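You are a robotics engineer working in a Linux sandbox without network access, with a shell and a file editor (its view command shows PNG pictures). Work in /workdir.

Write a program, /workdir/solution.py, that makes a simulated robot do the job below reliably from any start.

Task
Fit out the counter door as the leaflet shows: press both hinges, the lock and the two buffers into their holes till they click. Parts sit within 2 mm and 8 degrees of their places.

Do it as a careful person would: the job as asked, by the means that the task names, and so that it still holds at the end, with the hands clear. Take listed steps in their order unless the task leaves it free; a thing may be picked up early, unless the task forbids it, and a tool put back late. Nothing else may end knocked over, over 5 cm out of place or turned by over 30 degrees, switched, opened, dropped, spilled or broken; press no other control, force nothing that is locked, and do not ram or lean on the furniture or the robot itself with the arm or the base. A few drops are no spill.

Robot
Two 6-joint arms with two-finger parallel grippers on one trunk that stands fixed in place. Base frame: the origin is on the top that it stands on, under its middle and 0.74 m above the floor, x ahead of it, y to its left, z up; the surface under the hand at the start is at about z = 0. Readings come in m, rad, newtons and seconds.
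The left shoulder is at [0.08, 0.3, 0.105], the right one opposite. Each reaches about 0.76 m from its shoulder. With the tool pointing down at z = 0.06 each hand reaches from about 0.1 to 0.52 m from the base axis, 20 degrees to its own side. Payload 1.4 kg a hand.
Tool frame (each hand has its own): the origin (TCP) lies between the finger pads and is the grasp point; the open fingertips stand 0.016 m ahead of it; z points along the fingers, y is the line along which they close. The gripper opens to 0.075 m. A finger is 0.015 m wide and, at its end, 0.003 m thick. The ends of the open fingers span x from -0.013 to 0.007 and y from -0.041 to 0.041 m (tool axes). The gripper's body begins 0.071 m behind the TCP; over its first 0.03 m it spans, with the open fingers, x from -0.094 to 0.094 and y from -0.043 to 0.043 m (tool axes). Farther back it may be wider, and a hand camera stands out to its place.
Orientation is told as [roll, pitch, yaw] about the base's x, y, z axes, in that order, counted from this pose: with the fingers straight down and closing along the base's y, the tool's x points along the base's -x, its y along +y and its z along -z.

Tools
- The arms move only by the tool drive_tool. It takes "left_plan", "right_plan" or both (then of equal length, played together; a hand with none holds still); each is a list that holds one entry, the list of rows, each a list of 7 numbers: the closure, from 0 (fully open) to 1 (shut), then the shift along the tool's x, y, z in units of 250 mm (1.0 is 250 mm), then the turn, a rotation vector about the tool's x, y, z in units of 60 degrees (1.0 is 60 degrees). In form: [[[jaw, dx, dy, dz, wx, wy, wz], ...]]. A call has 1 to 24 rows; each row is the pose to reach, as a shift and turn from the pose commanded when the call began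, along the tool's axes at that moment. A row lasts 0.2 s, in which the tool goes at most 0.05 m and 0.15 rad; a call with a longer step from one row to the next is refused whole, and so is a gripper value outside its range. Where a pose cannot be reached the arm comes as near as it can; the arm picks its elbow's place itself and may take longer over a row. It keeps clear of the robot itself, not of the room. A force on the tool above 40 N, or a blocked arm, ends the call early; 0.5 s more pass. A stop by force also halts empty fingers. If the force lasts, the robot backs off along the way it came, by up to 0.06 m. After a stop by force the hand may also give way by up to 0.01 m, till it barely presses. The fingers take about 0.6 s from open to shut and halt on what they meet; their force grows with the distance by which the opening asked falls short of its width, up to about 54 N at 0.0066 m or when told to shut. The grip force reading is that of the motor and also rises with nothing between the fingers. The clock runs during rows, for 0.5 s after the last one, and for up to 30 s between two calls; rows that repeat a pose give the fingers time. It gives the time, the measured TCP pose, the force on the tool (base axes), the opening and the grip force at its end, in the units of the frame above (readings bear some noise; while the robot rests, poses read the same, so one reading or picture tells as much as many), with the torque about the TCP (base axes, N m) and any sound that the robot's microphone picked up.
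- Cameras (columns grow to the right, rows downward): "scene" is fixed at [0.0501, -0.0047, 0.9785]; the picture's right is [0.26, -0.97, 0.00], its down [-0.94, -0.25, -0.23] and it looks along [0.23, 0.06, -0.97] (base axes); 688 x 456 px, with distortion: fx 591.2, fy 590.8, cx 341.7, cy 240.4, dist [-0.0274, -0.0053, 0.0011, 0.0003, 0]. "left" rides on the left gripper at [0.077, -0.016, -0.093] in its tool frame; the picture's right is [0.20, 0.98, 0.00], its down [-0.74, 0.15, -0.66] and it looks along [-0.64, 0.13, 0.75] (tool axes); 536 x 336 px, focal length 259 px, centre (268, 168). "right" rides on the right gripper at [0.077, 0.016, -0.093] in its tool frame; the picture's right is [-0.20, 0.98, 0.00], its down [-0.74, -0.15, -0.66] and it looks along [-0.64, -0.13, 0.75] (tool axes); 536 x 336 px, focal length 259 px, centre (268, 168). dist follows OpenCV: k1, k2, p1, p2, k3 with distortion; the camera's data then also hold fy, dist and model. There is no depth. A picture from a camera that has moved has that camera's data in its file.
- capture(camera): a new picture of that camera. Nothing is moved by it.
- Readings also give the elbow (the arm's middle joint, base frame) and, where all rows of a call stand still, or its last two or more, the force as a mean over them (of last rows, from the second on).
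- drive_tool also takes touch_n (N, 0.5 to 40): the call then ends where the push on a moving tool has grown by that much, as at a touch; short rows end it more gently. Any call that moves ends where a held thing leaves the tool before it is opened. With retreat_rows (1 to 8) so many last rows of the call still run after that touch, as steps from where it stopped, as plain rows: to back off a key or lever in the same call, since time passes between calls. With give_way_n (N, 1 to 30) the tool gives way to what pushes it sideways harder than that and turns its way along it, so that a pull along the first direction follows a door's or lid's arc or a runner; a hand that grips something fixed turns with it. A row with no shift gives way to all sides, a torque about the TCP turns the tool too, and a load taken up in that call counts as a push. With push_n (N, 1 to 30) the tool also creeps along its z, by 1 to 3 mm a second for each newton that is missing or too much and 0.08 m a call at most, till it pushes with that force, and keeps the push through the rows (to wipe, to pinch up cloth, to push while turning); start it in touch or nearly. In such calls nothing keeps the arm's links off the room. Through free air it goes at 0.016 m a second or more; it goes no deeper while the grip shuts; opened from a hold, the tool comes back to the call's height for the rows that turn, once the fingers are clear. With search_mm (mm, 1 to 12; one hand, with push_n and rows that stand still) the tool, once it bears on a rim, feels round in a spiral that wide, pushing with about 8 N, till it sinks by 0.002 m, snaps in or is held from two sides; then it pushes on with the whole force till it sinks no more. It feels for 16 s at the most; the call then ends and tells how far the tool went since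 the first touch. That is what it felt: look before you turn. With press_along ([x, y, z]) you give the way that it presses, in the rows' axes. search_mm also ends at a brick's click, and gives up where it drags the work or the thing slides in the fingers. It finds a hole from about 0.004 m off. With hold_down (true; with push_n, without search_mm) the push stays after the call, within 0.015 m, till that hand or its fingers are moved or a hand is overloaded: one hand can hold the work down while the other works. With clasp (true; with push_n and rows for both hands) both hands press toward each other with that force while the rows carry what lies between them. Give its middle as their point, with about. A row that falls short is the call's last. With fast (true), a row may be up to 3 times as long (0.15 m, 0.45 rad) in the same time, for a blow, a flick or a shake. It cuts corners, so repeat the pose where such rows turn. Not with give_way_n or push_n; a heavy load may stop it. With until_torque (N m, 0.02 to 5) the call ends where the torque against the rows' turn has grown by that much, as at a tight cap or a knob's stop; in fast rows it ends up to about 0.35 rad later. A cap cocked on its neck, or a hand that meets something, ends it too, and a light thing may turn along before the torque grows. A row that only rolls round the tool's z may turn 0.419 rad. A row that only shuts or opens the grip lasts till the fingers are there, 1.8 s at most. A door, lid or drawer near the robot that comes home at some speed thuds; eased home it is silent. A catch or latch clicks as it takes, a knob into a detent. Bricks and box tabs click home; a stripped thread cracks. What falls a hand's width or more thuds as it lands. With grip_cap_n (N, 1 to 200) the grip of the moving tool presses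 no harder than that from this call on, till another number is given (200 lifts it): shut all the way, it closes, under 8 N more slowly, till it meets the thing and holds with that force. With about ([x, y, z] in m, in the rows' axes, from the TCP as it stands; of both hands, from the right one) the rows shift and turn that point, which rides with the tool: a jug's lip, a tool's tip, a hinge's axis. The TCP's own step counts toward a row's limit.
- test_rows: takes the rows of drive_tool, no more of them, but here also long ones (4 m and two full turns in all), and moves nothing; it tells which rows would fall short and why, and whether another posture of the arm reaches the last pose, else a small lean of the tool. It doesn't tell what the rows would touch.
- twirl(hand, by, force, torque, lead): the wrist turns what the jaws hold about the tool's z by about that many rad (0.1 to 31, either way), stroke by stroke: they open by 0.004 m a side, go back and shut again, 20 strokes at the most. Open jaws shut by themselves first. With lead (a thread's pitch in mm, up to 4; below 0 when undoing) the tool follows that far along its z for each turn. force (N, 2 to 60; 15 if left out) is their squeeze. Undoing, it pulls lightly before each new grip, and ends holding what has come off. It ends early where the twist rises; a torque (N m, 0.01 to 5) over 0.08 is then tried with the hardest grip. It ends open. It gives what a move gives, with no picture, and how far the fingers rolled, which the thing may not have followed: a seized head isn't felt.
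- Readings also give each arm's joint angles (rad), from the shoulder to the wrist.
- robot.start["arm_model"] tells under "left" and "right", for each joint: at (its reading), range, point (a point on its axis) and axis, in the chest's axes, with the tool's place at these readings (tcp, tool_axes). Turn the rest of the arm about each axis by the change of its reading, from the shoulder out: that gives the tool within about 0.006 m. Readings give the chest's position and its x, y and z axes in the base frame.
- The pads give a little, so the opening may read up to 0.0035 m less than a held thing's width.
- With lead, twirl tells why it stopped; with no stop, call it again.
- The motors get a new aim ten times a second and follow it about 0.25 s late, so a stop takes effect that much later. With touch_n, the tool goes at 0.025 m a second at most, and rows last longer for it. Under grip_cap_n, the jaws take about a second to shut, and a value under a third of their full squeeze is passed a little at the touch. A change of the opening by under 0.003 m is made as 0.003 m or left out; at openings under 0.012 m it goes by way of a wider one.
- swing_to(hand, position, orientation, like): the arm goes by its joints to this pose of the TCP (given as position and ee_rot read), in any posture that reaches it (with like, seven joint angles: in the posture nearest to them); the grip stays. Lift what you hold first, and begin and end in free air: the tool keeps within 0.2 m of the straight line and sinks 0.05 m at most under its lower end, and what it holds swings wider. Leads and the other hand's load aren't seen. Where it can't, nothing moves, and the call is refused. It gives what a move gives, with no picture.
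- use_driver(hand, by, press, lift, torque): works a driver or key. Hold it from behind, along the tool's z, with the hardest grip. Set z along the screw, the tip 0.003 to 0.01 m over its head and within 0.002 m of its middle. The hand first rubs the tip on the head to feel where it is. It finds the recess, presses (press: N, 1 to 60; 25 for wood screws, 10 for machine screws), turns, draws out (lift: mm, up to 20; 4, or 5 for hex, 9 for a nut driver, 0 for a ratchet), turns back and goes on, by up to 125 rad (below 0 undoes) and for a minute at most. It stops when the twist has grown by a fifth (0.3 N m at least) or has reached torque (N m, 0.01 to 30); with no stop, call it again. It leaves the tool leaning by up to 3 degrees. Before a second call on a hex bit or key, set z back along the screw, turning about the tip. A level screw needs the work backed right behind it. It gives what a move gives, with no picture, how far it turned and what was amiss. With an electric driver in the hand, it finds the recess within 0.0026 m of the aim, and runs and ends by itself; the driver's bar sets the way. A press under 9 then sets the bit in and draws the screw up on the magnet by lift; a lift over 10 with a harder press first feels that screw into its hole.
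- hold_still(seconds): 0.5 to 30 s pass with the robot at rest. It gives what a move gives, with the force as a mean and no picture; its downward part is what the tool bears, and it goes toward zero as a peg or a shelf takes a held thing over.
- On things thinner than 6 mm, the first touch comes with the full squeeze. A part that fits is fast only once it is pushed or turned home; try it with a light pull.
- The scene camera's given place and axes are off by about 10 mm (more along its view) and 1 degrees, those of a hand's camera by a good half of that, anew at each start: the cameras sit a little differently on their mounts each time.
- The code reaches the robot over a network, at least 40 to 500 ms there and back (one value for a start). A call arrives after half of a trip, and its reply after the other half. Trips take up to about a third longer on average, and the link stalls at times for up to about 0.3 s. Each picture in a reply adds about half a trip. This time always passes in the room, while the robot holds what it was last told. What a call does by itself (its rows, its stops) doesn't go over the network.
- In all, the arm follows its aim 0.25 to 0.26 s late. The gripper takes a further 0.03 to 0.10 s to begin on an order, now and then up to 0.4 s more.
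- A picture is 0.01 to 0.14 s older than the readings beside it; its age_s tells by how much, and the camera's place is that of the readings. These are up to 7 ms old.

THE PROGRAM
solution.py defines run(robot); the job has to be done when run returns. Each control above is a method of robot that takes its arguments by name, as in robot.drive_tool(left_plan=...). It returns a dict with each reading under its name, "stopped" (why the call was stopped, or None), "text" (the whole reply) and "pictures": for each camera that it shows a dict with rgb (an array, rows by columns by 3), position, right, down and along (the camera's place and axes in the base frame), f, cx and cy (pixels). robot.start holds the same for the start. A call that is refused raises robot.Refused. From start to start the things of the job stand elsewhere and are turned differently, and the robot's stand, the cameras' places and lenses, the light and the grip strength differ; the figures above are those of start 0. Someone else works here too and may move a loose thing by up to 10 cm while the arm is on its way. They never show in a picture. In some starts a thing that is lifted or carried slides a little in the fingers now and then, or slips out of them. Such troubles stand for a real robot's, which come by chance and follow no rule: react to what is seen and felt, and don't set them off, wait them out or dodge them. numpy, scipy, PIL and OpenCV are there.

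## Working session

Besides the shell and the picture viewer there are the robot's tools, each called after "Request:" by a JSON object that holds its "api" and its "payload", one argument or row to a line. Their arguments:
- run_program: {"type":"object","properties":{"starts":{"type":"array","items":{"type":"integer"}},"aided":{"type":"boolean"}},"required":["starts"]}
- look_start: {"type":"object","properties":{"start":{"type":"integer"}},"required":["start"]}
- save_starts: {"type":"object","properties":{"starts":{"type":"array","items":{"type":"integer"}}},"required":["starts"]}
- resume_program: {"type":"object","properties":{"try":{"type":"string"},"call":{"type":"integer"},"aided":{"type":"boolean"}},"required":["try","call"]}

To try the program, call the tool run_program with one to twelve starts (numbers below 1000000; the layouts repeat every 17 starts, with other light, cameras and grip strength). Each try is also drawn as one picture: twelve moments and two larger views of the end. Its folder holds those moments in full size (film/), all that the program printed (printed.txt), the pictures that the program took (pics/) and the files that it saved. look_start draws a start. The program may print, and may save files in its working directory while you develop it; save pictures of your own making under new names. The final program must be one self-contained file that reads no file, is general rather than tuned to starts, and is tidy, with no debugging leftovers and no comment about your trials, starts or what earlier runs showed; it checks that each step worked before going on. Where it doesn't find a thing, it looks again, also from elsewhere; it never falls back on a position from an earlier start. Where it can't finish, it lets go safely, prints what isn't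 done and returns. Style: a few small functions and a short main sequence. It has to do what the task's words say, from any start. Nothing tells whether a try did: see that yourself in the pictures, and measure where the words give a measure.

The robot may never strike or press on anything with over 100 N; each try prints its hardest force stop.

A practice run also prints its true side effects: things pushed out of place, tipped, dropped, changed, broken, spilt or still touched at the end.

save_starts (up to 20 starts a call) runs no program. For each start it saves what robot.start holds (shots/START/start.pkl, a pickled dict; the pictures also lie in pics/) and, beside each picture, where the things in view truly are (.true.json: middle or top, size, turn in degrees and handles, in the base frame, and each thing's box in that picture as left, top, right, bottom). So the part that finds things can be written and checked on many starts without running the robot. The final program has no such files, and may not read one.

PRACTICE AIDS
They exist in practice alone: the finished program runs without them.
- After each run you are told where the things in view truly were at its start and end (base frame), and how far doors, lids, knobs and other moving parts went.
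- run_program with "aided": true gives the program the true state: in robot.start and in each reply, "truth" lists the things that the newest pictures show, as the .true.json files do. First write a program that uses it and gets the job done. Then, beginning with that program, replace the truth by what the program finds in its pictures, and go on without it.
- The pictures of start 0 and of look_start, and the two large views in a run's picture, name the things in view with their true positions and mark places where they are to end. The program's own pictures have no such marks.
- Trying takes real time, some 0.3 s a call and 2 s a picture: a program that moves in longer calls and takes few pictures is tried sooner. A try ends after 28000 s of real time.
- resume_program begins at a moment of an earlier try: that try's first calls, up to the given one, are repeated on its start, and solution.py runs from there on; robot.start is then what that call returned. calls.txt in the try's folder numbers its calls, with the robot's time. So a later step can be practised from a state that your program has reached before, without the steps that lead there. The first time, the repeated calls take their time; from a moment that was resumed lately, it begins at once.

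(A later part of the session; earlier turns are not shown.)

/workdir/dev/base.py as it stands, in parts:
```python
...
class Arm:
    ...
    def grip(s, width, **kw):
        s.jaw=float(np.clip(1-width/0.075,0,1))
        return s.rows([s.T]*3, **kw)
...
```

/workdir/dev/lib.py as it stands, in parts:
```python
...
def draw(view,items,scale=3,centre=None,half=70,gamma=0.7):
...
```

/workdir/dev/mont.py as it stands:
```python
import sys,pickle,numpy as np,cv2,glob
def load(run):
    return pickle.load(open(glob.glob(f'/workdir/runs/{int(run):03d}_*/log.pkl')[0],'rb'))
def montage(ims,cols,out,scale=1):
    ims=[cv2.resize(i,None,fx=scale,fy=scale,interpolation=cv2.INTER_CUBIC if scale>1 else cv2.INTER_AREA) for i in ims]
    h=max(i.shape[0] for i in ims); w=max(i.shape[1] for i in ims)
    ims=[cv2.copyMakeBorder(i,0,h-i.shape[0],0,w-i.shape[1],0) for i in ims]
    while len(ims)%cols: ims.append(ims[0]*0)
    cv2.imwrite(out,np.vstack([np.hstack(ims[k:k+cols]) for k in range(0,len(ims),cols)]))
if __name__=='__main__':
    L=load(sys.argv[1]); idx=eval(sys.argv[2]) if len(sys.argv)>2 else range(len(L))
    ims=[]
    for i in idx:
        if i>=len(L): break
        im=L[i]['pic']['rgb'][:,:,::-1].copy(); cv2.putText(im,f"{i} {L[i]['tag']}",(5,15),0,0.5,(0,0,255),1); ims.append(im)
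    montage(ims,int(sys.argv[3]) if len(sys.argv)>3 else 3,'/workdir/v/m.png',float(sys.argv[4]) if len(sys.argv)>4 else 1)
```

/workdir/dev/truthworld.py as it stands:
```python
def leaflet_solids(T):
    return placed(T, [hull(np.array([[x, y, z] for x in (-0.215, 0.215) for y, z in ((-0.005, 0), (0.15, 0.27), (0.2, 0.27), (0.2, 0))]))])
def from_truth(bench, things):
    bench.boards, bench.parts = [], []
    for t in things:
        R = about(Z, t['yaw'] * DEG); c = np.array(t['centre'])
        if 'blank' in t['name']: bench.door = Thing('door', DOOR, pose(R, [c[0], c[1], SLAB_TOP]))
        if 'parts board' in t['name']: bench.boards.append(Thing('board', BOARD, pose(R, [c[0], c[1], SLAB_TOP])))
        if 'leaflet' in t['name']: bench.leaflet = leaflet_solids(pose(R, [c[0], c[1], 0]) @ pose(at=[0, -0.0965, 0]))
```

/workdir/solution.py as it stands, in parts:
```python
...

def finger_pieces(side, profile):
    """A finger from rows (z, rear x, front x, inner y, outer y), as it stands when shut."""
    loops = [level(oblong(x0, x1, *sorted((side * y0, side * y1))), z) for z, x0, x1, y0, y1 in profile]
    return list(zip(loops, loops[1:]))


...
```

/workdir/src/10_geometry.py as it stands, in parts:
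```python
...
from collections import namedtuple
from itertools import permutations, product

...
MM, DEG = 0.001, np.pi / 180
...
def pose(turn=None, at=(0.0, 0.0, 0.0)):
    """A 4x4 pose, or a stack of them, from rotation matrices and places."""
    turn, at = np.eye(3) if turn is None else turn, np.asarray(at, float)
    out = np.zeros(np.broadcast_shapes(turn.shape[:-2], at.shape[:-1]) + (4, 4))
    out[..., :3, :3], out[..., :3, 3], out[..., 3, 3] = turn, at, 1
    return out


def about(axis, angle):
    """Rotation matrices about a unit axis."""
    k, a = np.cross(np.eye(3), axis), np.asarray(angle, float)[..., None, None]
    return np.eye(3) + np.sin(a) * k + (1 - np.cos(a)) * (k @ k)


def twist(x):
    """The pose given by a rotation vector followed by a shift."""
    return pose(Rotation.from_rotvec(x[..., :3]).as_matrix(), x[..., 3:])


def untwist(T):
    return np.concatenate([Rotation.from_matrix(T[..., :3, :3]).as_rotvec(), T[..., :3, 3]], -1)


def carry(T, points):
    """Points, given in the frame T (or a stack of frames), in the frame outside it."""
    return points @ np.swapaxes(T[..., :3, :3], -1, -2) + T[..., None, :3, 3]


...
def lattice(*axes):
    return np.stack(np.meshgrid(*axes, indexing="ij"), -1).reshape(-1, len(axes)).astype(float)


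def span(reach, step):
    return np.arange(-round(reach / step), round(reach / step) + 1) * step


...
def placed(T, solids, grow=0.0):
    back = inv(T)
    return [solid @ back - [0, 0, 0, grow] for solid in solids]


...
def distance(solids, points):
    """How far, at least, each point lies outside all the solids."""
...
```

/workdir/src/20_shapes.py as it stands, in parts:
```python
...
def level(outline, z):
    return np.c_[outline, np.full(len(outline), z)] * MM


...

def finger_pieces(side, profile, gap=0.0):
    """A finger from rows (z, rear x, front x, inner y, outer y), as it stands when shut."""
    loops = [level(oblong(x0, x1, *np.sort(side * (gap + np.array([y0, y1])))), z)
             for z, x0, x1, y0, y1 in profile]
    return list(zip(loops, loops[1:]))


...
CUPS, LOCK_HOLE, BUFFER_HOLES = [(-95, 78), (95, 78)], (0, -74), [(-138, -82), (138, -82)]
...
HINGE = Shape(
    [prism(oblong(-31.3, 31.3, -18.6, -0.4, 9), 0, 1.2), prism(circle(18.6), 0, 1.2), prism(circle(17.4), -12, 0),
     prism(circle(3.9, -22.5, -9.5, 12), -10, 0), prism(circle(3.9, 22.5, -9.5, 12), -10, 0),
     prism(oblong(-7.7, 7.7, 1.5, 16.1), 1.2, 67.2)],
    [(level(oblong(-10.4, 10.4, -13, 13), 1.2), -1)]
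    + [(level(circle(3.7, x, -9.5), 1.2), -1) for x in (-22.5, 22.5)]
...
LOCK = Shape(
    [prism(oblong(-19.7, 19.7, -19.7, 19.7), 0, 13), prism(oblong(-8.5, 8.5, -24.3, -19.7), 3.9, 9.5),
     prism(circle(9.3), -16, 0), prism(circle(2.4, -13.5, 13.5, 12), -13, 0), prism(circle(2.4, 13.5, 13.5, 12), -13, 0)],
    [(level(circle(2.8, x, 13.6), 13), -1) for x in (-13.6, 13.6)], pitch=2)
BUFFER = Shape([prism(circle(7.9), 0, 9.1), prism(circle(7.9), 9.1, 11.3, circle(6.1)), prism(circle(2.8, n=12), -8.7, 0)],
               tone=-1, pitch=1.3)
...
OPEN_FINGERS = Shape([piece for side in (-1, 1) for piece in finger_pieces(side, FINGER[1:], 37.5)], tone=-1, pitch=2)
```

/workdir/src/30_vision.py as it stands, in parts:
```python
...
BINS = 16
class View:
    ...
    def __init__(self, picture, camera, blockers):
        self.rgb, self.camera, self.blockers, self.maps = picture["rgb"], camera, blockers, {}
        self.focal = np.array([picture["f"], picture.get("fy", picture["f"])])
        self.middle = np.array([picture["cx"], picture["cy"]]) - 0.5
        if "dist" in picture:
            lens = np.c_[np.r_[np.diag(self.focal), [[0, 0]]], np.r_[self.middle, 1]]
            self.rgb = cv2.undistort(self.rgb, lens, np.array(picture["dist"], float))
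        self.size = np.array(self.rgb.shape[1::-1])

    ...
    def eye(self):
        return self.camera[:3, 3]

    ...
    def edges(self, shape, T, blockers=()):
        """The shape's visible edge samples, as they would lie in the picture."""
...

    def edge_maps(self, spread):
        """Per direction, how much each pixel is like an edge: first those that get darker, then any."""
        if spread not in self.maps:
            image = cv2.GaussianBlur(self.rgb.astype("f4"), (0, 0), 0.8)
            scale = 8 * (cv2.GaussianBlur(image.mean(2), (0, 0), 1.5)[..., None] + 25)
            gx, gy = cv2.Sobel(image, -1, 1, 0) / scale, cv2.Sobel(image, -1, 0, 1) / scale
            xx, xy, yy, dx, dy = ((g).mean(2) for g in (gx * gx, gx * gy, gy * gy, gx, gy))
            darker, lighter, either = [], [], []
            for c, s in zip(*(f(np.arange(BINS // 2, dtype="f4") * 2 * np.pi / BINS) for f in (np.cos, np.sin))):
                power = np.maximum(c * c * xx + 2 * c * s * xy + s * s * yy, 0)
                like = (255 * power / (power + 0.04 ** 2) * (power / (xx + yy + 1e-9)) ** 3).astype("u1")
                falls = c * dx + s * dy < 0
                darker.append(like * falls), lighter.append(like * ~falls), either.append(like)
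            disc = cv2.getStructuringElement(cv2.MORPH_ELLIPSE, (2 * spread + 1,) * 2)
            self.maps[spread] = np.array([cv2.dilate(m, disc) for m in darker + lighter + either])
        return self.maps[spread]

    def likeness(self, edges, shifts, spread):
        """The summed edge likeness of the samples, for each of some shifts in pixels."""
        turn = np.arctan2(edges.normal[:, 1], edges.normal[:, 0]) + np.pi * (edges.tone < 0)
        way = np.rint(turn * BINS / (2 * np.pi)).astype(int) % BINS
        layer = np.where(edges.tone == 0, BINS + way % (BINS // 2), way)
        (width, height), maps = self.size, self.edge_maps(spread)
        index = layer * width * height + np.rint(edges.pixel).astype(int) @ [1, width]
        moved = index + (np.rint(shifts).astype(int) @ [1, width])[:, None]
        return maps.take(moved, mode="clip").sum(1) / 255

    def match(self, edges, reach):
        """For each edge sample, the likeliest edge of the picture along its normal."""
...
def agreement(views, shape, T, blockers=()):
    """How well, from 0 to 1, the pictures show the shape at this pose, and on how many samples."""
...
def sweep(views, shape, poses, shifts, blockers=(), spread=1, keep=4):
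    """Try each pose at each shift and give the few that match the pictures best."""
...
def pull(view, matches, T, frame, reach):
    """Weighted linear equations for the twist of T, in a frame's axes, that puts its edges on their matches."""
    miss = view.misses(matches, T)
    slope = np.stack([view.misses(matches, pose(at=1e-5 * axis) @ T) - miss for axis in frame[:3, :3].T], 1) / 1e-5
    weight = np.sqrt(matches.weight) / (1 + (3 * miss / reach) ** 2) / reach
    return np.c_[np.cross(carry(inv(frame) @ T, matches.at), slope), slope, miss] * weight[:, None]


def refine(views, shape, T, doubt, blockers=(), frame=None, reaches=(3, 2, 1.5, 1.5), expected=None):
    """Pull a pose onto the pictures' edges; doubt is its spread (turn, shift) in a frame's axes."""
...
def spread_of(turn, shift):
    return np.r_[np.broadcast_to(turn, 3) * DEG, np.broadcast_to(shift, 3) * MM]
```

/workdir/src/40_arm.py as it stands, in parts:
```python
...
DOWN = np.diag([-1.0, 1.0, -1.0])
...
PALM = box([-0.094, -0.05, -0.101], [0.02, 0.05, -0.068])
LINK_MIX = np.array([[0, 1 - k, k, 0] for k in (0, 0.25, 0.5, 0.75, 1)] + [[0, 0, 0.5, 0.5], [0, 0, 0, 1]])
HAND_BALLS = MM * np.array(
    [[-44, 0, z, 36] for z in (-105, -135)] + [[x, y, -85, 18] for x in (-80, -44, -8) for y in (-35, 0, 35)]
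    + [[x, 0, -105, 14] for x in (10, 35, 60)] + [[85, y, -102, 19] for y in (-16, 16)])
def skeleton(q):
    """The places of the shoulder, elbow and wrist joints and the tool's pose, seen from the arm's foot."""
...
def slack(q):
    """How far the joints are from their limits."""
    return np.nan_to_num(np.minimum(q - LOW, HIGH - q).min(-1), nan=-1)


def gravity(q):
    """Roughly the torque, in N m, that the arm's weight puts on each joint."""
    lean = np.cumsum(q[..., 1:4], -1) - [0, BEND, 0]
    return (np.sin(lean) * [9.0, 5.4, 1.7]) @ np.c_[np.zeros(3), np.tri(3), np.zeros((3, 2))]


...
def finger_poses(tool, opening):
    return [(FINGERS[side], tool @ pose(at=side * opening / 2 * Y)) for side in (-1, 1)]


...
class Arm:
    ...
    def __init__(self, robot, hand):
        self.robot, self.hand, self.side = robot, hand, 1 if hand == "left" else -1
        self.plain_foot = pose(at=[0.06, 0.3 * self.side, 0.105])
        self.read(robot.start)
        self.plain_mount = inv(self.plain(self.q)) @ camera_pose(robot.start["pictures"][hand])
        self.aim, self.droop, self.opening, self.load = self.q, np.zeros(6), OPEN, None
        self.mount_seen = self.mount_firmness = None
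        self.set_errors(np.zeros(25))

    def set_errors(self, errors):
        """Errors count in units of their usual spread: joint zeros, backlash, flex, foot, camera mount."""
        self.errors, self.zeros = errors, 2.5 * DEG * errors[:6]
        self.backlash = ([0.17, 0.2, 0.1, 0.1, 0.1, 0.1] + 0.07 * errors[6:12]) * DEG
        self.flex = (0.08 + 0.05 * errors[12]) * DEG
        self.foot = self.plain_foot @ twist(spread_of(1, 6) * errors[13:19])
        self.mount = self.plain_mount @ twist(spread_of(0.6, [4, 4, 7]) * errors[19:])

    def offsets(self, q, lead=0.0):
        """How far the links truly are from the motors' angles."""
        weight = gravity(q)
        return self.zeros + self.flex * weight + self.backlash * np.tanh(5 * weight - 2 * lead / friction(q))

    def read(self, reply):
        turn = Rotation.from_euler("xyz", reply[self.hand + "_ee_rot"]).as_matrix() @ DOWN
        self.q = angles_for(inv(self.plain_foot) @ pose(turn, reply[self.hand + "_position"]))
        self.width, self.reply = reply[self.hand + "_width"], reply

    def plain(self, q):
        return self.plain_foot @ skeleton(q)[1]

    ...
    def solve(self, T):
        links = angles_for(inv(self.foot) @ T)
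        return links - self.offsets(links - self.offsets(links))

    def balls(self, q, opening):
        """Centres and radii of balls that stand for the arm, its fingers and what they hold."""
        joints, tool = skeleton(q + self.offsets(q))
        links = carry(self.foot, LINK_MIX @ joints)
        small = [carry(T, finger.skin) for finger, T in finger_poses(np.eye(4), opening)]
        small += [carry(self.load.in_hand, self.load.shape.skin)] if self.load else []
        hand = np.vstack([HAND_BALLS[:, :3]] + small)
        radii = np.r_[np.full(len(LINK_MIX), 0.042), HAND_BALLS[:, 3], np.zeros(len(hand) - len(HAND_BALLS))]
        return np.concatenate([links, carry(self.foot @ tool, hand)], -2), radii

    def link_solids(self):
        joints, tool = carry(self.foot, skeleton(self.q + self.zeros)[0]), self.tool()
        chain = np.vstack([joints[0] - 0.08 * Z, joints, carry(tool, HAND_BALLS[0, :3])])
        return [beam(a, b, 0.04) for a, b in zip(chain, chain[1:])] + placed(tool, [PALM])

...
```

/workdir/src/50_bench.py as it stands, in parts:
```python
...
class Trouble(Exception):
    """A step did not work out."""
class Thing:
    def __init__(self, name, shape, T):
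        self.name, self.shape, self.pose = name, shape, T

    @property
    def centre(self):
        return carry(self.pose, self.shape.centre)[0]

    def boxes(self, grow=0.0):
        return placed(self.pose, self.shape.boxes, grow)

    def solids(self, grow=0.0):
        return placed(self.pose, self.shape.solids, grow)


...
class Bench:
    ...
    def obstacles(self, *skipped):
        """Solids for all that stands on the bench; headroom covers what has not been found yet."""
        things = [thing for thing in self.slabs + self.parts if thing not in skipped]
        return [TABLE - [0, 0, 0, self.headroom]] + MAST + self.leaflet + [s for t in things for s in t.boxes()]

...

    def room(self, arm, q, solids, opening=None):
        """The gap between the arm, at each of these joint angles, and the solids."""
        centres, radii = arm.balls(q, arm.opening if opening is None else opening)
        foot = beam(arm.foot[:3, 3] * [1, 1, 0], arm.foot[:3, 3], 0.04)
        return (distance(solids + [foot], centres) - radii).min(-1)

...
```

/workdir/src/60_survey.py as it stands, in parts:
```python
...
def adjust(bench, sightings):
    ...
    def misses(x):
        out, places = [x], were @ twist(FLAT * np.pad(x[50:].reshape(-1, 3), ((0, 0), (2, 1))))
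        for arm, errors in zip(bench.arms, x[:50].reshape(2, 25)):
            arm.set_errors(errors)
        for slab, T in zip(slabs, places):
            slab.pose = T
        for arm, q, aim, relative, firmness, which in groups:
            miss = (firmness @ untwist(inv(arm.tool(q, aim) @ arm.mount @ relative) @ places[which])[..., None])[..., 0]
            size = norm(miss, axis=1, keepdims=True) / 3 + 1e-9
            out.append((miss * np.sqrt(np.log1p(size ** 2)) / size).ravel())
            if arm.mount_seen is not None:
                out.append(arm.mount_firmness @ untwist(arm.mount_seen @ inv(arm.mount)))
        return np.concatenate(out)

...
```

View /workdir/v/m.png

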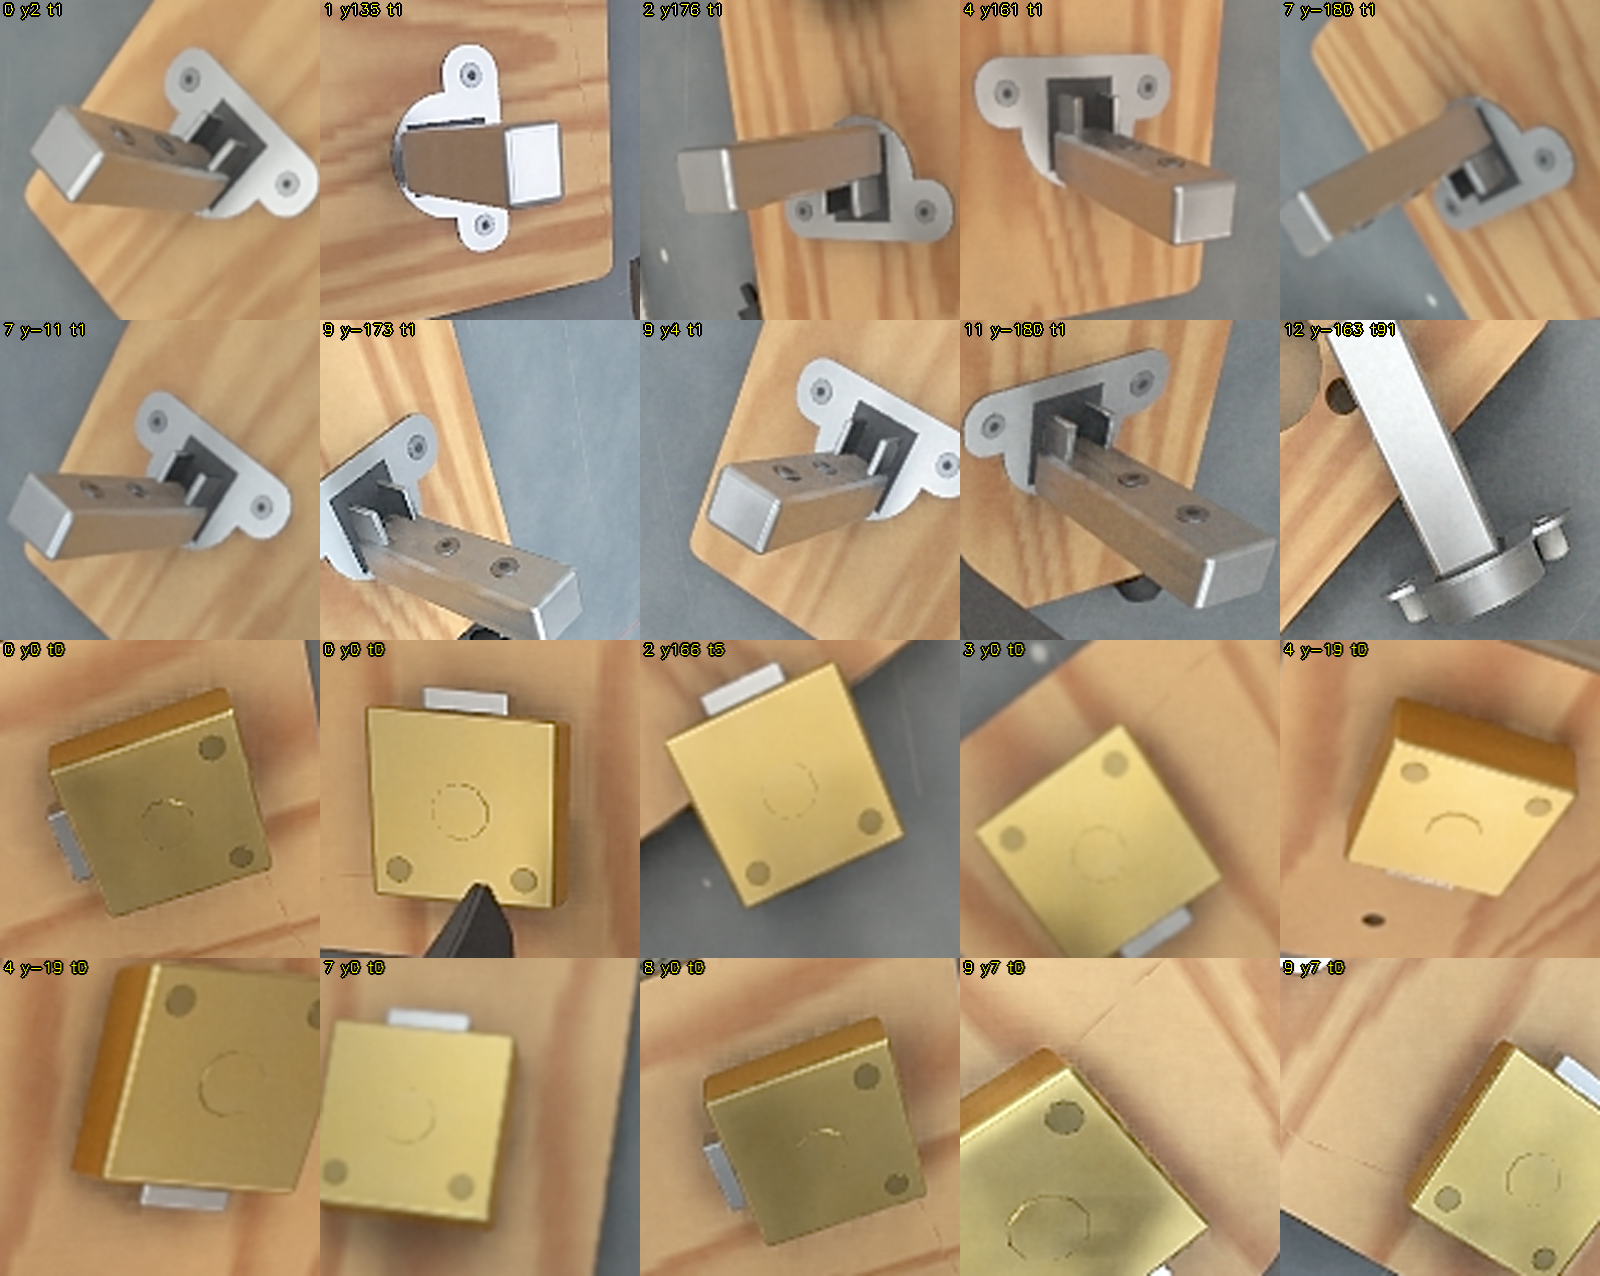

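```bash
cd /workdir; python - <<'E'
import re
def sub(f,a,b):
    s=open(f).read(); assert a in s,(f,a); open(f,'w').write(s.replace(a,b,1))
sub('src/10_geometry.py','from itertools import','from functools import lru_cache\nfrom itertools import')
s=open('src/30_vision.py').read()
a=s.index('    def edge_maps'); b=s.index('    def likeness')
s=s[:a]+'''    @lru_cache(maxsize=16)
    def edge_maps(self, spread):
        """Per direction, how much each pixel is like an edge: first those that get darker, then any."""
        if spread:
            disc = cv2.getStructuringElement(cv2.MORPH_ELLIPSE, (2 * spread + 1,) * 2)
            return np.array([cv2.dilate(layer, disc) for layer in self.edge_maps(0)])
        image = cv2.GaussianBlur(self.rgb.astype("f4"), (0, 0), 0.8)
        scale = 8 * (cv2.GaussianBlur(image.mean(2), (0, 0), 1.5)[..., None] + 25)
        gx, gy = cv2.Sobel(image, -1, 1, 0) / scale, cv2.Sobel(image, -1, 0, 1) / scale
        xx, xy, yy, dx, dy = (g @ np.full(3, 1 / 3, "f4") for g in (gx * gx, gx * gy, gy * gy, gx, gy))
        darker, lighter, either = [], [], []
        for c, s in zip(*(f(np.arange(BINS // 2, dtype="f4") * 2 * np.pi / BINS) for f in (np.cos, np.sin))):
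            power = np.maximum(c * c * xx + 2 * c * s * xy + s * s * yy, 0)
            like = (255 * power / (power + 0.04 ** 2) * (power / (xx + yy + 1e-9)) ** 3).astype("u1")
            falls = c * dx + s * dy < 0
            darker.append(like * falls), lighter.append(like * ~falls), either.append(like)
        return np.array(darker + lighter + either)

'''+s[b:]
s=s.replace('self.rgb, self.camera, self.blockers, self.maps = picture["rgb"], camera, blockers, {}','self.rgb, self.camera, self.blockers = picture["rgb"], camera, blockers')
open('src/30_vision.py','w').write(s)
sub('src/40_arm.py','twist(spread_of(1, 6) * errors[13:19])','twist(spread_of(1, [2, 4, 5]) * errors[13:19])')
s=open('src/40_arm.py').read()
a=s.index('    def balls'); b=s.index('    def link_solids')
s=s[:a]+'''    def balls(self, q, opening, laden):
        """Centres and radii of balls that stand for the arm, its fingers and what they hold."""
        joints, tool = skeleton(q + self.offsets(q))
        tool = self.foot @ tool
        large = [carry(self.foot, LINK_MIX @ joints), carry(tool, HAND_BALLS[:, :3])]
        small = [carry(T, finger.skin) for finger, T in finger_poses(tool, opening)]
        small += [carry(tool @ self.load.in_hand, self.load.shape.skin)] if self.load and laden else []
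        radii = np.r_[np.full(len(LINK_MIX), 0.042), HAND_BALLS[:, 3], np.zeros(sum(s.shape[-2] for s in small))]
        return np.concatenate(large + small, -2), radii

'''+s[b:]
s=s.replace('tool @ pose(at=side * opening / 2 * Y))','tool @ pose(at=np.multiply.outer(opening, side / 2 * Y)))')
open('src/40_arm.py','w').write(s)
sub('src/50_bench.py','''solids, opening=None):''','''solids, opening=None, laden=True):''')
sub('src/50_bench.py','''arm.opening if opening is None else opening)''','''arm.gap if opening is None else opening, laden)''')
sub('src/40_arm.py','''    def plain(self, q):''','''    @property
    def gap(self):
        return max(self.opening, self.width) if self.load else self.opening

    def plain(self, q):''')
E
cat >> src/60_survey.py <<'E'


def sight_fingers(arm, views):
    """Fix the camera's place on the hand by the open fingers, which are the same in all its pictures."""
    view = copy(views[0])
    view.rgb = np.percentile([v.rgb for v in views], 85, axis=0).astype("u1")
    view.camera, view.blockers = arm.plain_mount, []
    shifts = lattice(*[span(15 * MM, 1.5 * MM)] * 3)
    T = sweep([view], OPEN_FINGERS, pose(about(Z, span(DEG, DEG))), shifts)[0]
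    T = refine([view], OPEN_FINGERS, T, spread_of(0.5, 8))
    if agreement([view], OPEN_FINGERS, T)[0] > 0.4:
        rows = pull(view, view.match(view.edges(OPEN_FINGERS, T), 1.5), T, T, 1.5)[:, :6]
        arm.mount_seen, arm.mount_firmness = inv(T) @ arm.plain_mount, np.linalg.qr(rows, mode="r") * 0.7
E
sed -i 's/^from functools import lru_cache/from copy import copy\nfrom functools import lru_cache/' src/10_geometry.py
cat > dev/t11.py <<'E'
from lib import *
ims=[]
for st in (0, 1, 2, 3, 4, 7, 8, 9, 11, 12, 15, 21):
    b=pickle.load(open(f'/tmp/b10_{st}.pkl','rb'))
    for arm in b.arms:
        V=[v for v in b.views[:22] if v.arm is arm]; t=time.time()
        sight_fingers(arm,V)
        if arm.mount_seen is None: print(st,arm.hand,'none'); continue
        d=untwist(arm.mount_seen@inv(arm.mount)); C=np.sqrt(np.diag(inv(arm.mount_firmness.T@arm.mount_firmness)))
        v=copy(V[0]); v.rgb=np.percentile([v.rgb for v in V],85,axis=0).astype('u1'); v.camera=arm.mount_seen; v.blockers=[]
        print(st,arm.hand,d[:3]/DEG,d[3:]/MM,'sd',C[:3]/DEG,C[3:]/MM,round(agreement([v],OPEN_FINGERS,np.eye(4))[0],2),round(time.time()-t,1))
        ims.append(draw(v,[(OPEN_FINGERS,np.eye(4),[])],1))
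montage(ims[:9],3,'../v/m.png')
E
cd dev; python t11.py
```

```text
0 left none
0 right [-0.18  0.23 -0.36] [0.23 0.23 0.4 ] sd [0.46 0.41 0.78] [0.36 0.39 0.43] 0.58 0.2
1 left none
1 right none
2 left none
2 right none
3 left none
3 right [-0.39  0.07 -0.4 ] [0.24 0.13 0.49] sd [0.46 0.39 0.82] [0.37 0.4  0.39] 0.58 0.2
4 left none
4 right none
7 left none
7 right none
8 left [ 0.08 -0.14  0.42] [ 0.13 -0.04  0.14] sd [0.37 0.45 0.55] [0.33 0.28 0.41] 0.59 0.3
8 right none
9 left none
9 right none
11 left none
11 right none
12 left [-0.09 -0.08  0.47] [ 0.17 -0.24 -0.33] sd [0.36 0.43 0.58] [0.31 0.29 0.39] 0.6 0.2
12 right none
15 left none
15 right none
21 left [-0.18 -0.01 -0.68] [ 0.6  -0.34  0.43] sd [0.35 0.44 0.55] [0.31 0.28 0.41] 0.6 0.2
21 right none
```

View /workdir/v/m.png

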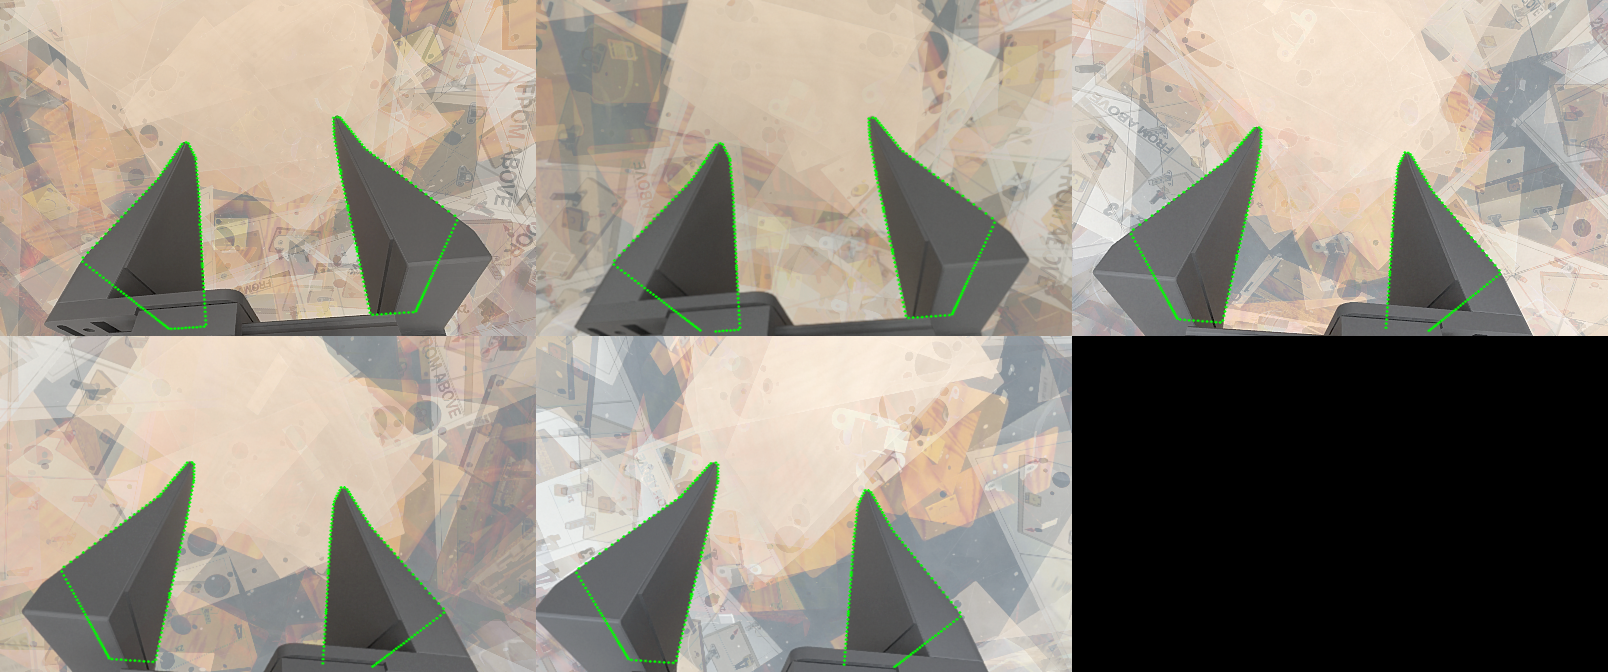

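```bash
cd /workdir/dev; cat > t11.py <<'E'
from lib import *
D=[]
for st in (0, 1, 2, 3, 4, 7, 8, 9, 11, 12, 15, 21):
    b=pickle.load(open(f'/tmp/b10_{st}.pkl','rb'))
    for arm in b.arms:
        V=[v for v in b.views[:22] if v.arm is arm]
        v=copy(V[0]); v.rgb=np.percentile([v.rgb for v in V],85,axis=0).astype('u1'); v.camera=arm.mount; v.blockers=[]
        T=refine([v],OPEN_FINGERS,np.eye(4),spread_of(.3,3),frame=np.eye(4),reaches=(8,5,3,2,1.5)); d=untwist(T); D.append(np.r_[d[:3]/DEG,d[3:]/MM])
        print(st,arm.hand,D[-1],round(agreement([v],OPEN_FINGERS,T)[0],2))
print(np.mean(D,0),np.std(D,0))
E
python t11.py
```

```text
0 left [-0.24 -0.03  0.23 -0.32  0.44 -0.32] 0.6
0 right [-0.    0.01 -0.08 -0.09 -0.47 -0.09] 0.58
1 left [ 0.04 -0.02 -0.07 -0.83 -0.19 -0.16] 0.63
1 right [ 0.    0.04 -0.03 -0.31 -0.02  0.69] 0.68
2 left [-0.   -0.03  0.01 -0.9   0.11  0.39] 0.71
2 right [ 0.08  0.01 -0.14 -0.53 -0.14  0.34] 0.61
3 left [-0.01  0.07  0.08 -0.73  0.14  0.23] 0.58
3 right [ 0.09 -0.07 -0.13 -0.07 -0.35 -0.54] 0.58
4 left [-0.22  0.03  0.28 -0.58  0.54  1.04] 0.6
4 right [ 0.1  -0.02 -0.07 -0.41 -0.05 -0.12] 0.61
7 left [ 0.2  -0.05 -0.19 -0.77 -0.15  0.69] 0.6
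7 right [-0.1  -0.06  0.07 -0.86  0.06  0.4 ] 0.58
8 left [ 0.09  0.03 -0.13 -0.15  0.19  0.19] 0.59
8 right [ 0.02 -0.01  0.   -0.16 -0.19  0.42] 0.57
9 left [-0.12  0.01  0.14 -0.83  0.    0.37] 0.6
9 right [-0.01  0.05  0.06 -0.24  0.6  -1.5 ] 0.57
11 left [-0.1  -0.01  0.13 -0.34  0.05 -0.33] 0.6
11 right [ 0.08  0.01 -0.12  0.05 -0.17 -0.45] 0.55
12 left [ 0.2  -0.01 -0.1  -0.14  0.44  0.32] 0.6
12 right [-0.04  0.03  0.14 -0.37  0.3  -0.3 ] 0.58
15 left [ 0.08 -0.   -0.04 -0.98  0.04  1.89] 0.69
15 right [ 0.07 -0.01 -0.13 -0.38 -0.39  0.79] 0.61
21 left [-0.07  0.    0.16 -0.71  0.08 -0.36] 0.6
21 right [ 0.16 -0.04 -0.1  -0.57  0.19 -0.15] 0.58
[ 0.01 -0.   -0.   -0.47  0.04  0.14] [0.11 0.03 0.13 0.3  0.28 0.64]
```

```bash
cd /workdir; python - <<'E'
def sub(f,a,b):
    s=open(f).read(); assert a in s,(f,a); open(f,'w').write(s.replace(a,b,1))
s=open('src/60_survey.py').read(); s=s[:s.index('\n\ndef sight_fingers')]
s=s.replace('''            if arm.mount_seen is not None:
                out.append(arm.mount_firmness @ untwist(arm.mount_seen @ inv(arm.mount)))
''','')
open('src/60_survey.py','w').write(s)
sub('src/40_arm.py','        self.mount_seen = self.mount_firmness = None\n','')
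s=open('src/20_shapes.py').read(); s=s[:s.index('OPEN_FINGERS')]; s=s.replace('profile, gap=0.0)','profile)').replace('side * (gap + np.array([y0, y1]))','[side * y0, side * y1]'); open('src/20_shapes.py','w').write(s)
sub('src/10_geometry.py','from copy import copy\n','')
E
cat > src/70_plan.py <<'E'
# ---------------------------------------------------------------- choosing grips and resting places

Grip = namedtuple("Grip", "hold width cost seats")
HOVER, REGRIP = 25 * MM, 6.0


def grips(point, width, headings, pads, tilts=span(135, 15), skews=(0,), cost=0.0):
    """Tool poses in a part's frame that put a spot of the pads (x, z) on a point of the part."""
    turns = [(about(Z, heading * DEG) @ DOWN @ about(Y, tilt * DEG) @ about(Z, skew * DEG), pad, skew == 0)
             for heading, tilt, skew, pad in product(headings, tilts, skews, pads)]
    return [Grip(pose(turn, MM * (point - turn @ [x, 0, z])), width * MM, cost, square)
            for turn, (x, z), square in turns]


class Kind:
    """A kind of part: its holes in the door, the ways it can lie, and the grips that its own shape leaves free."""

    def __init__(self, name, shape, holes, leans, options, spins=1):
        self.name, self.shape, self.depth = name, shape, -shape.corners[:, 2].min()
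        self.seats = pose(at=level(np.array(holes), 0))
        self.spins = pose(about(Z, np.arange(spins) * 2 * np.pi / spins))
        self.rests = pose(about(X, np.array(leans) * DEG))
        self.rests[:, :3, 3] = -carry(self.rests, shape.centre)[:, 0]
        self.rests[:, 2, 3] -= carry(self.rests, shape.corners)[..., 2].min(1)
        self.grips = Grip(*map(np.array, zip(*filter(self.leaves_free, options))))

    def leaves_free(self, grip):
        fingers = finger_poses(grip.hold, grip.width + 3 * MM)
        hand = [s for finger, T in fingers for s in placed(T, finger.solids)] + placed(grip.hold, [PALM], 5 * MM)
        tips = np.vstack([carry(T, finger.skin) for finger, T in fingers])
        return min(distance(hand, self.shape.skin).min(), distance(self.shape.solids, tips).min()) > 0.5 * MM


KINDS = [
    Kind("hinge", HINGE, CUPS, (0, 107, -92),
         grips([0, 8.8, 42], 15, (0, 90, 180, 270), [(-2, 2)])
         + grips([0, 8.8, 55], 15, (0, 90, 180, 270), [(-2, 2)], cost=0.3)
         + grips([0, 8.8, 48], 15, (0, 90, 180, 270), [(1, 8)], cost=1.0)),
    Kind("lock", LOCK, [LOCK_HOLE], (0, 180, -90),
         grips([0, 0, 7], 39.4, (90, 270), [(0, 7)]) + grips([0, 0, 8], 39.4, (90, 270), [(1, 8)], cost=0.3)
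         + grips([0, 0, 7], 44, (0, 180), [(0, 7)], cost=4.0)),
    Kind("buffer", BUFFER, BUFFER_HOLES, (90,),
         grips([0, 0, 5], 15.8, (0,), [(1, 8)], span(135, 7.5))
         + grips([0, 0, 2], 22, (0,), [(1, 7)], (-90, 90), (-60, -30, 30, 60, 90), cost=2.0), spins=24)]


def strain(bench, arm, part, places, holds, widths):
    """What it costs the arm to hold the part at each place by each grip, with the best spin and opening."""
    tools = places[:, None, None] @ part.kind.spins[:, None] @ holds
    q = arm.solve(tools)
    free = np.minimum(slack(q), slack(arm.solve(pose(at=HOVER * Z) @ tools)) + 0.03)
    fit = (free > 0.06) & (np.abs(tools[..., 2, 1]) < 0.4) & (tools[..., 2, 2] < -0.4)
    costs, openings = np.full(fit.shape + (2,), np.inf), widths[:, None] + np.array([14, 6]) * MM
    for k in range(2 if fit.any() else 0):
        gap = bench.room(arm, q[fit], bench.obstacles(part), np.broadcast_to(openings[:, k], fit.shape)[fit], False)
        costs[fit, k] = np.where(gap > MM, 1.5 * k + 2 * MM / np.maximum(gap, MM) + 0.1 / free[fit]
                                 + 4 * (1 + tools[fit][:, 2, 2]) + 20 * tools[fit][:, 2, 1] ** 2
                                 + 0.1 * gravity(q[fit])[:, 1], np.inf)
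    return costs


class Plan:
    """The cheapest way for a part to its seat, by way of resting places where one grip doesn't do."""

    def __init__(self, bench, part, seat):
        self.bench, self.part, self.seat, self.grips = bench, part, seat, part.kind.grips
        self.rests, self.values = np.zeros((0, 4, 4)), np.zeros(0)
        self.picks = np.array([strain(bench, arm, part, part.pose[None], self.grips.hold, self.grips.width)[0]
                               for arm in bench.arms]) + self.grips.cost[:, None]
        self.onward = np.array([self.seatings(arm, self.grips.hold, self.grips.width).min(0) for arm in bench.arms])
        self.onward[:, ~self.grips.seats] = np.inf
        if self.cost > 2 * REGRIP:
            self.add_rests()

    @property
    def totals(self):
        return self.picks + self.onward[:, None, :, None]

    @property
    def cost(self):
        return self.totals.min()

    def seatings(self, arm, holds, widths):
        """Costs by spin and grip; a grip that only gets the part started in its hole costs more."""
        lifts = pose(at=np.outer([0, self.part.kind.depth - 4 * MM], Z))
        costs = strain(self.bench, arm, self.part, self.seat @ lifts, holds, widths).min(-1)
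        return 1.5 * np.minimum(costs[0], costs[1] + 1)

    def add_rests(self):
        bench, kind = self.bench, self.part.kind
        yaws = about(Z, np.arange(12) * 30 * DEG)
        self.rests = (pose(yaws, bench.clearings(self.part)[:, None])[:, :, None] @ kind.rests).reshape(-1, 4, 4)
        holding = np.array([strain(bench, arm, self.part, self.rests, self.grips.hold, self.grips.width).min((1, 3))
                            for arm in bench.arms])
        for _ in range(3):
            self.values = (holding + self.grips.cost + self.onward[:, None]).min((0, 2)) + REGRIP
            self.onward = np.minimum(self.onward, (holding + self.values[:, None]).min(1))

    def first_grip(self):
        """The arm, the tool's pose in the part's frame, the part's width there and the opening to come with."""
        if not np.isfinite(self.cost):
            raise Trouble("no grip reaches it")
        hand, spin, k, narrow = np.unravel_index(self.totals.argmin(), self.totals.shape)
        width = self.grips.width[k]
        return self.bench.arms[hand], self.part.kind.spins[spin] @ self.grips.hold[k], width, width + (14, 6)[narrow] * MM
E
cat > dev/e6.py <<'E'
def truth_parts(bench, things):
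    bench.parts = []
    for t in things:
        for key, kind in zip(('concealed', 'brass', 'buffer'), KINDS):
            if key in t['name']:
                R = about(Z, t['yaw'] * DEG) @ about(X, t['tilt'] * DEG * (t['tilt'] > 10)); p = Thing(kind.name, kind.shape, pose(R, np.array(t['centre']) - R @ kind.shape.centre)); p.kind = kind; bench.parts.append(p)
E
cat >> src/50_bench.py <<'E'
E
python - <<'E'
def sub(f,a,b):
    s=open(f).read(); assert a in s,(f,a); open(f,'w').write(s.replace(a,b,1))
sub('/workdir/src/50_bench.py','''    def room(self''','''    def clearings(self, part):
        """Free spots, on the door and on the table, on which a part can be put down."""
        door = carry(self.door.pose, lattice(np.array([0, -0.07, 0.07]), [0], [0]))
        table = lattice(np.arange(0.2, 0.45, 0.03), span(0.42, 0.03), [0])
        table = table[distance(self.obstacles(part)[1:], table + 0.01 * Z) > 0.03 + np.ptp(part.shape.corners) / 2]
        nearest = [table[norm(table - [0.32, y, 0], axis=1).argmin()] for y in (-0.15, 0.15) if len(table)]
        return np.array([*door, *nearest])

    def room(self''')
E
cat > dev/t12.py <<'E'
from lib import *
exec(open('e6.py').read())
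print([len(k.grips.hold) for k in KINDS])
for st in (0, 1, 2, 3, 4, 7, 8, 9, 11, 12, 15, 21):
    b=pickle.load(open(f'/tmp/b10_{st}.pkl','rb')); from_truth(b,b.truth); truth_parts(b,b.truth); b.headroom=0
    for a in b.arms: a.set_errors(a.errors*0)
    for p in b.parts:
        out=[]; t=time.time()
        for s in p.kind.seats:
            P=Plan(b,p,b.door.pose@s)
            if np.isfinite(P.cost):
                arm,hold,w,o=P.first_grip(); tool=p.pose@hold; out.append('%.1f %s tilt %.0f/%.0f o%.0f'%(P.cost,arm.hand,np.arccos(-tool[2,2])/DEG*np.sign(tool[2,0]),np.arccos(-hold[2,2])/DEG*np.sign(hold[2,0]),o/MM))
            else: out.append('inf %s %s'%(np.isfinite(P.picks).any(),np.isfinite(P.onward).any()))
        print(st,p.name,out,round(time.time()-t,1))
E
cd dev; python t12.py
```

```text
[192, 76, 47]
0 hinge ['2.4 left tilt -15/-15 o29', '2.5 left tilt -15/-15 o29'] 0.1
0 hinge ['3.1 right tilt -15/-15 o29', '4.9 right tilt -30/-30 o29'] 0.1
0 lock ['4.2 right tilt 0/0 o53'] 0.0
0 buffer ['inf True True', 'inf True True'] 2.0
0 buffer ['inf False True', 'inf False True'] 1.9
1 hinge ['4.5 left tilt -30/-30 o29', '3.5 left tilt -30/-30 o29'] 0.1
1 hinge ['2.9 right tilt -15/-15 o29', '2.6 left tilt -15/-15 o29'] 0.1
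1 lock ['inf False True'] 0.3
1 buffer ['inf False True', 'inf False True'] 1.6
1 buffer ['inf True True', 'inf True True'] 1.6
2 hinge ['3.0 left tilt -15/-15 o29', '4.0 left tilt -15/-15 o29'] 0.1
2 hinge ['4.1 right tilt -30/-30 o29', '2.8 right tilt -15/-15 o29'] 0.1
2 lock ['4.4 right tilt 0/0 o53'] 0.0
2 buffer ['inf True True', 'inf True True'] 1.5
3 hinge ['2.1 left tilt -15/-15 o29', '3.0 left tilt -15/-15 o29'] 0.1
3 hinge ['3.5 right tilt -15/-15 o29', '3.7 right tilt -15/-15 o29'] 0.1
3 lock ['4.1 right tilt 0/0 o53'] 0.0
3 buffer ['inf False True', 'inf False True'] 1.9
3 buffer ['inf True True', 'inf True True'] 1.9
4 hinge ['2.8 left tilt -15/-15 o29', '3.2 left tilt -15/-15 o29'] 0.1
4 hinge ['2.7 right tilt 0/0 o29', '3.6 right tilt -15/-15 o29'] 0.1
4 lock ['3.9 right tilt 0/0 o53'] 0.0
4 buffer ['inf True True', 'inf True True'] 1.8
4 buffer ['inf True True', 'inf True True'] 1.7
7 hinge ['3.8 left tilt 15/15 o29', '2.4 left tilt 0/0 o29'] 0.1
7 hinge ['2.0 right tilt 0/0 o29', '2.9 right tilt 0/0 o29'] 0.1
7 lock ['4.4 right tilt 0/0 o53'] 0.0
7 buffer ['inf True True', 'inf True True'] 1.4
7 buffer ['inf False True', 'inf False True'] 1.5
8 hinge ['5.8 left tilt 30/30 o29', '3.2 left tilt 0/0 o29'] 0.1
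8 hinge ['2.3 right tilt -15/-15 o29', '2.4 right tilt -15/-15 o29'] 0.0
8 lock ['4.9 right tilt 0/0 o53'] 0.0
8 buffer ['inf True True', 'inf True True'] 1.7
8 buffer ['inf True True', 'inf True True'] 1.7
9 hinge ['3.7 left tilt 15/15 o29', '2.7 left tilt -15/-15 o29'] 0.1
9 hinge ['2.3 right tilt 0/0 o29', '3.3 right tilt 0/0 o29'] 0.1
9 lock ['4.9 right tilt 0/0 o53'] 0.0
9 buffer ['inf True True', 'inf True True'] 1.5
11 hinge ['2.3 left tilt -15/-15 o29', '3.2 left tilt -15/-15 o29'] 0.1
11 hinge ['4.2 right tilt -30/-30 o29', '3.0 right tilt -15/-15 o29'] 0.1
11 lock ['4.5 right tilt 0/0 o53'] 0.0
11 buffer ['inf True True', 'inf True True'] 1.6
11 buffer ['inf True True', 'inf True True'] 1.6
12 hinge ['inf False True', 'inf False True'] 1.1
12 hinge ['8.1 right tilt 31/-60 o29', '14.4 left tilt -31/60 o29'] 0.5
12 lock ['4.5 left tilt 0/0 o53'] 0.0
12 buffer ['inf False True', 'inf False True'] 1.3
12 buffer ['inf False True', 'inf False True'] 1.3
15 hinge ['2.8 left tilt -15/-15 o29', '3.1 left tilt -15/-15 o29'] 0.1
15 hinge ['14.5 right tilt -46/45 o29', '15.1 right tilt -46/45 o29'] 0.9
15 buffer ['inf True True', 'inf True True'] 1.5
15 buffer ['inf False True', 'inf False True'] 1.6
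21 hinge ['2.8 left tilt -15/-15 o29', '3.2 left tilt -15/-15 o29'] 0.1
21 hinge ['2.7 right tilt 0/0 o29', '3.6 right tilt -15/-15 o29'] 0.1
21 lock ['3.9 right tilt 0/0 o53'] 0.0
21 buffer ['inf True True', 'inf True True'] 1.4
21 buffer ['inf True True', 'inf True True'] 1.5
```

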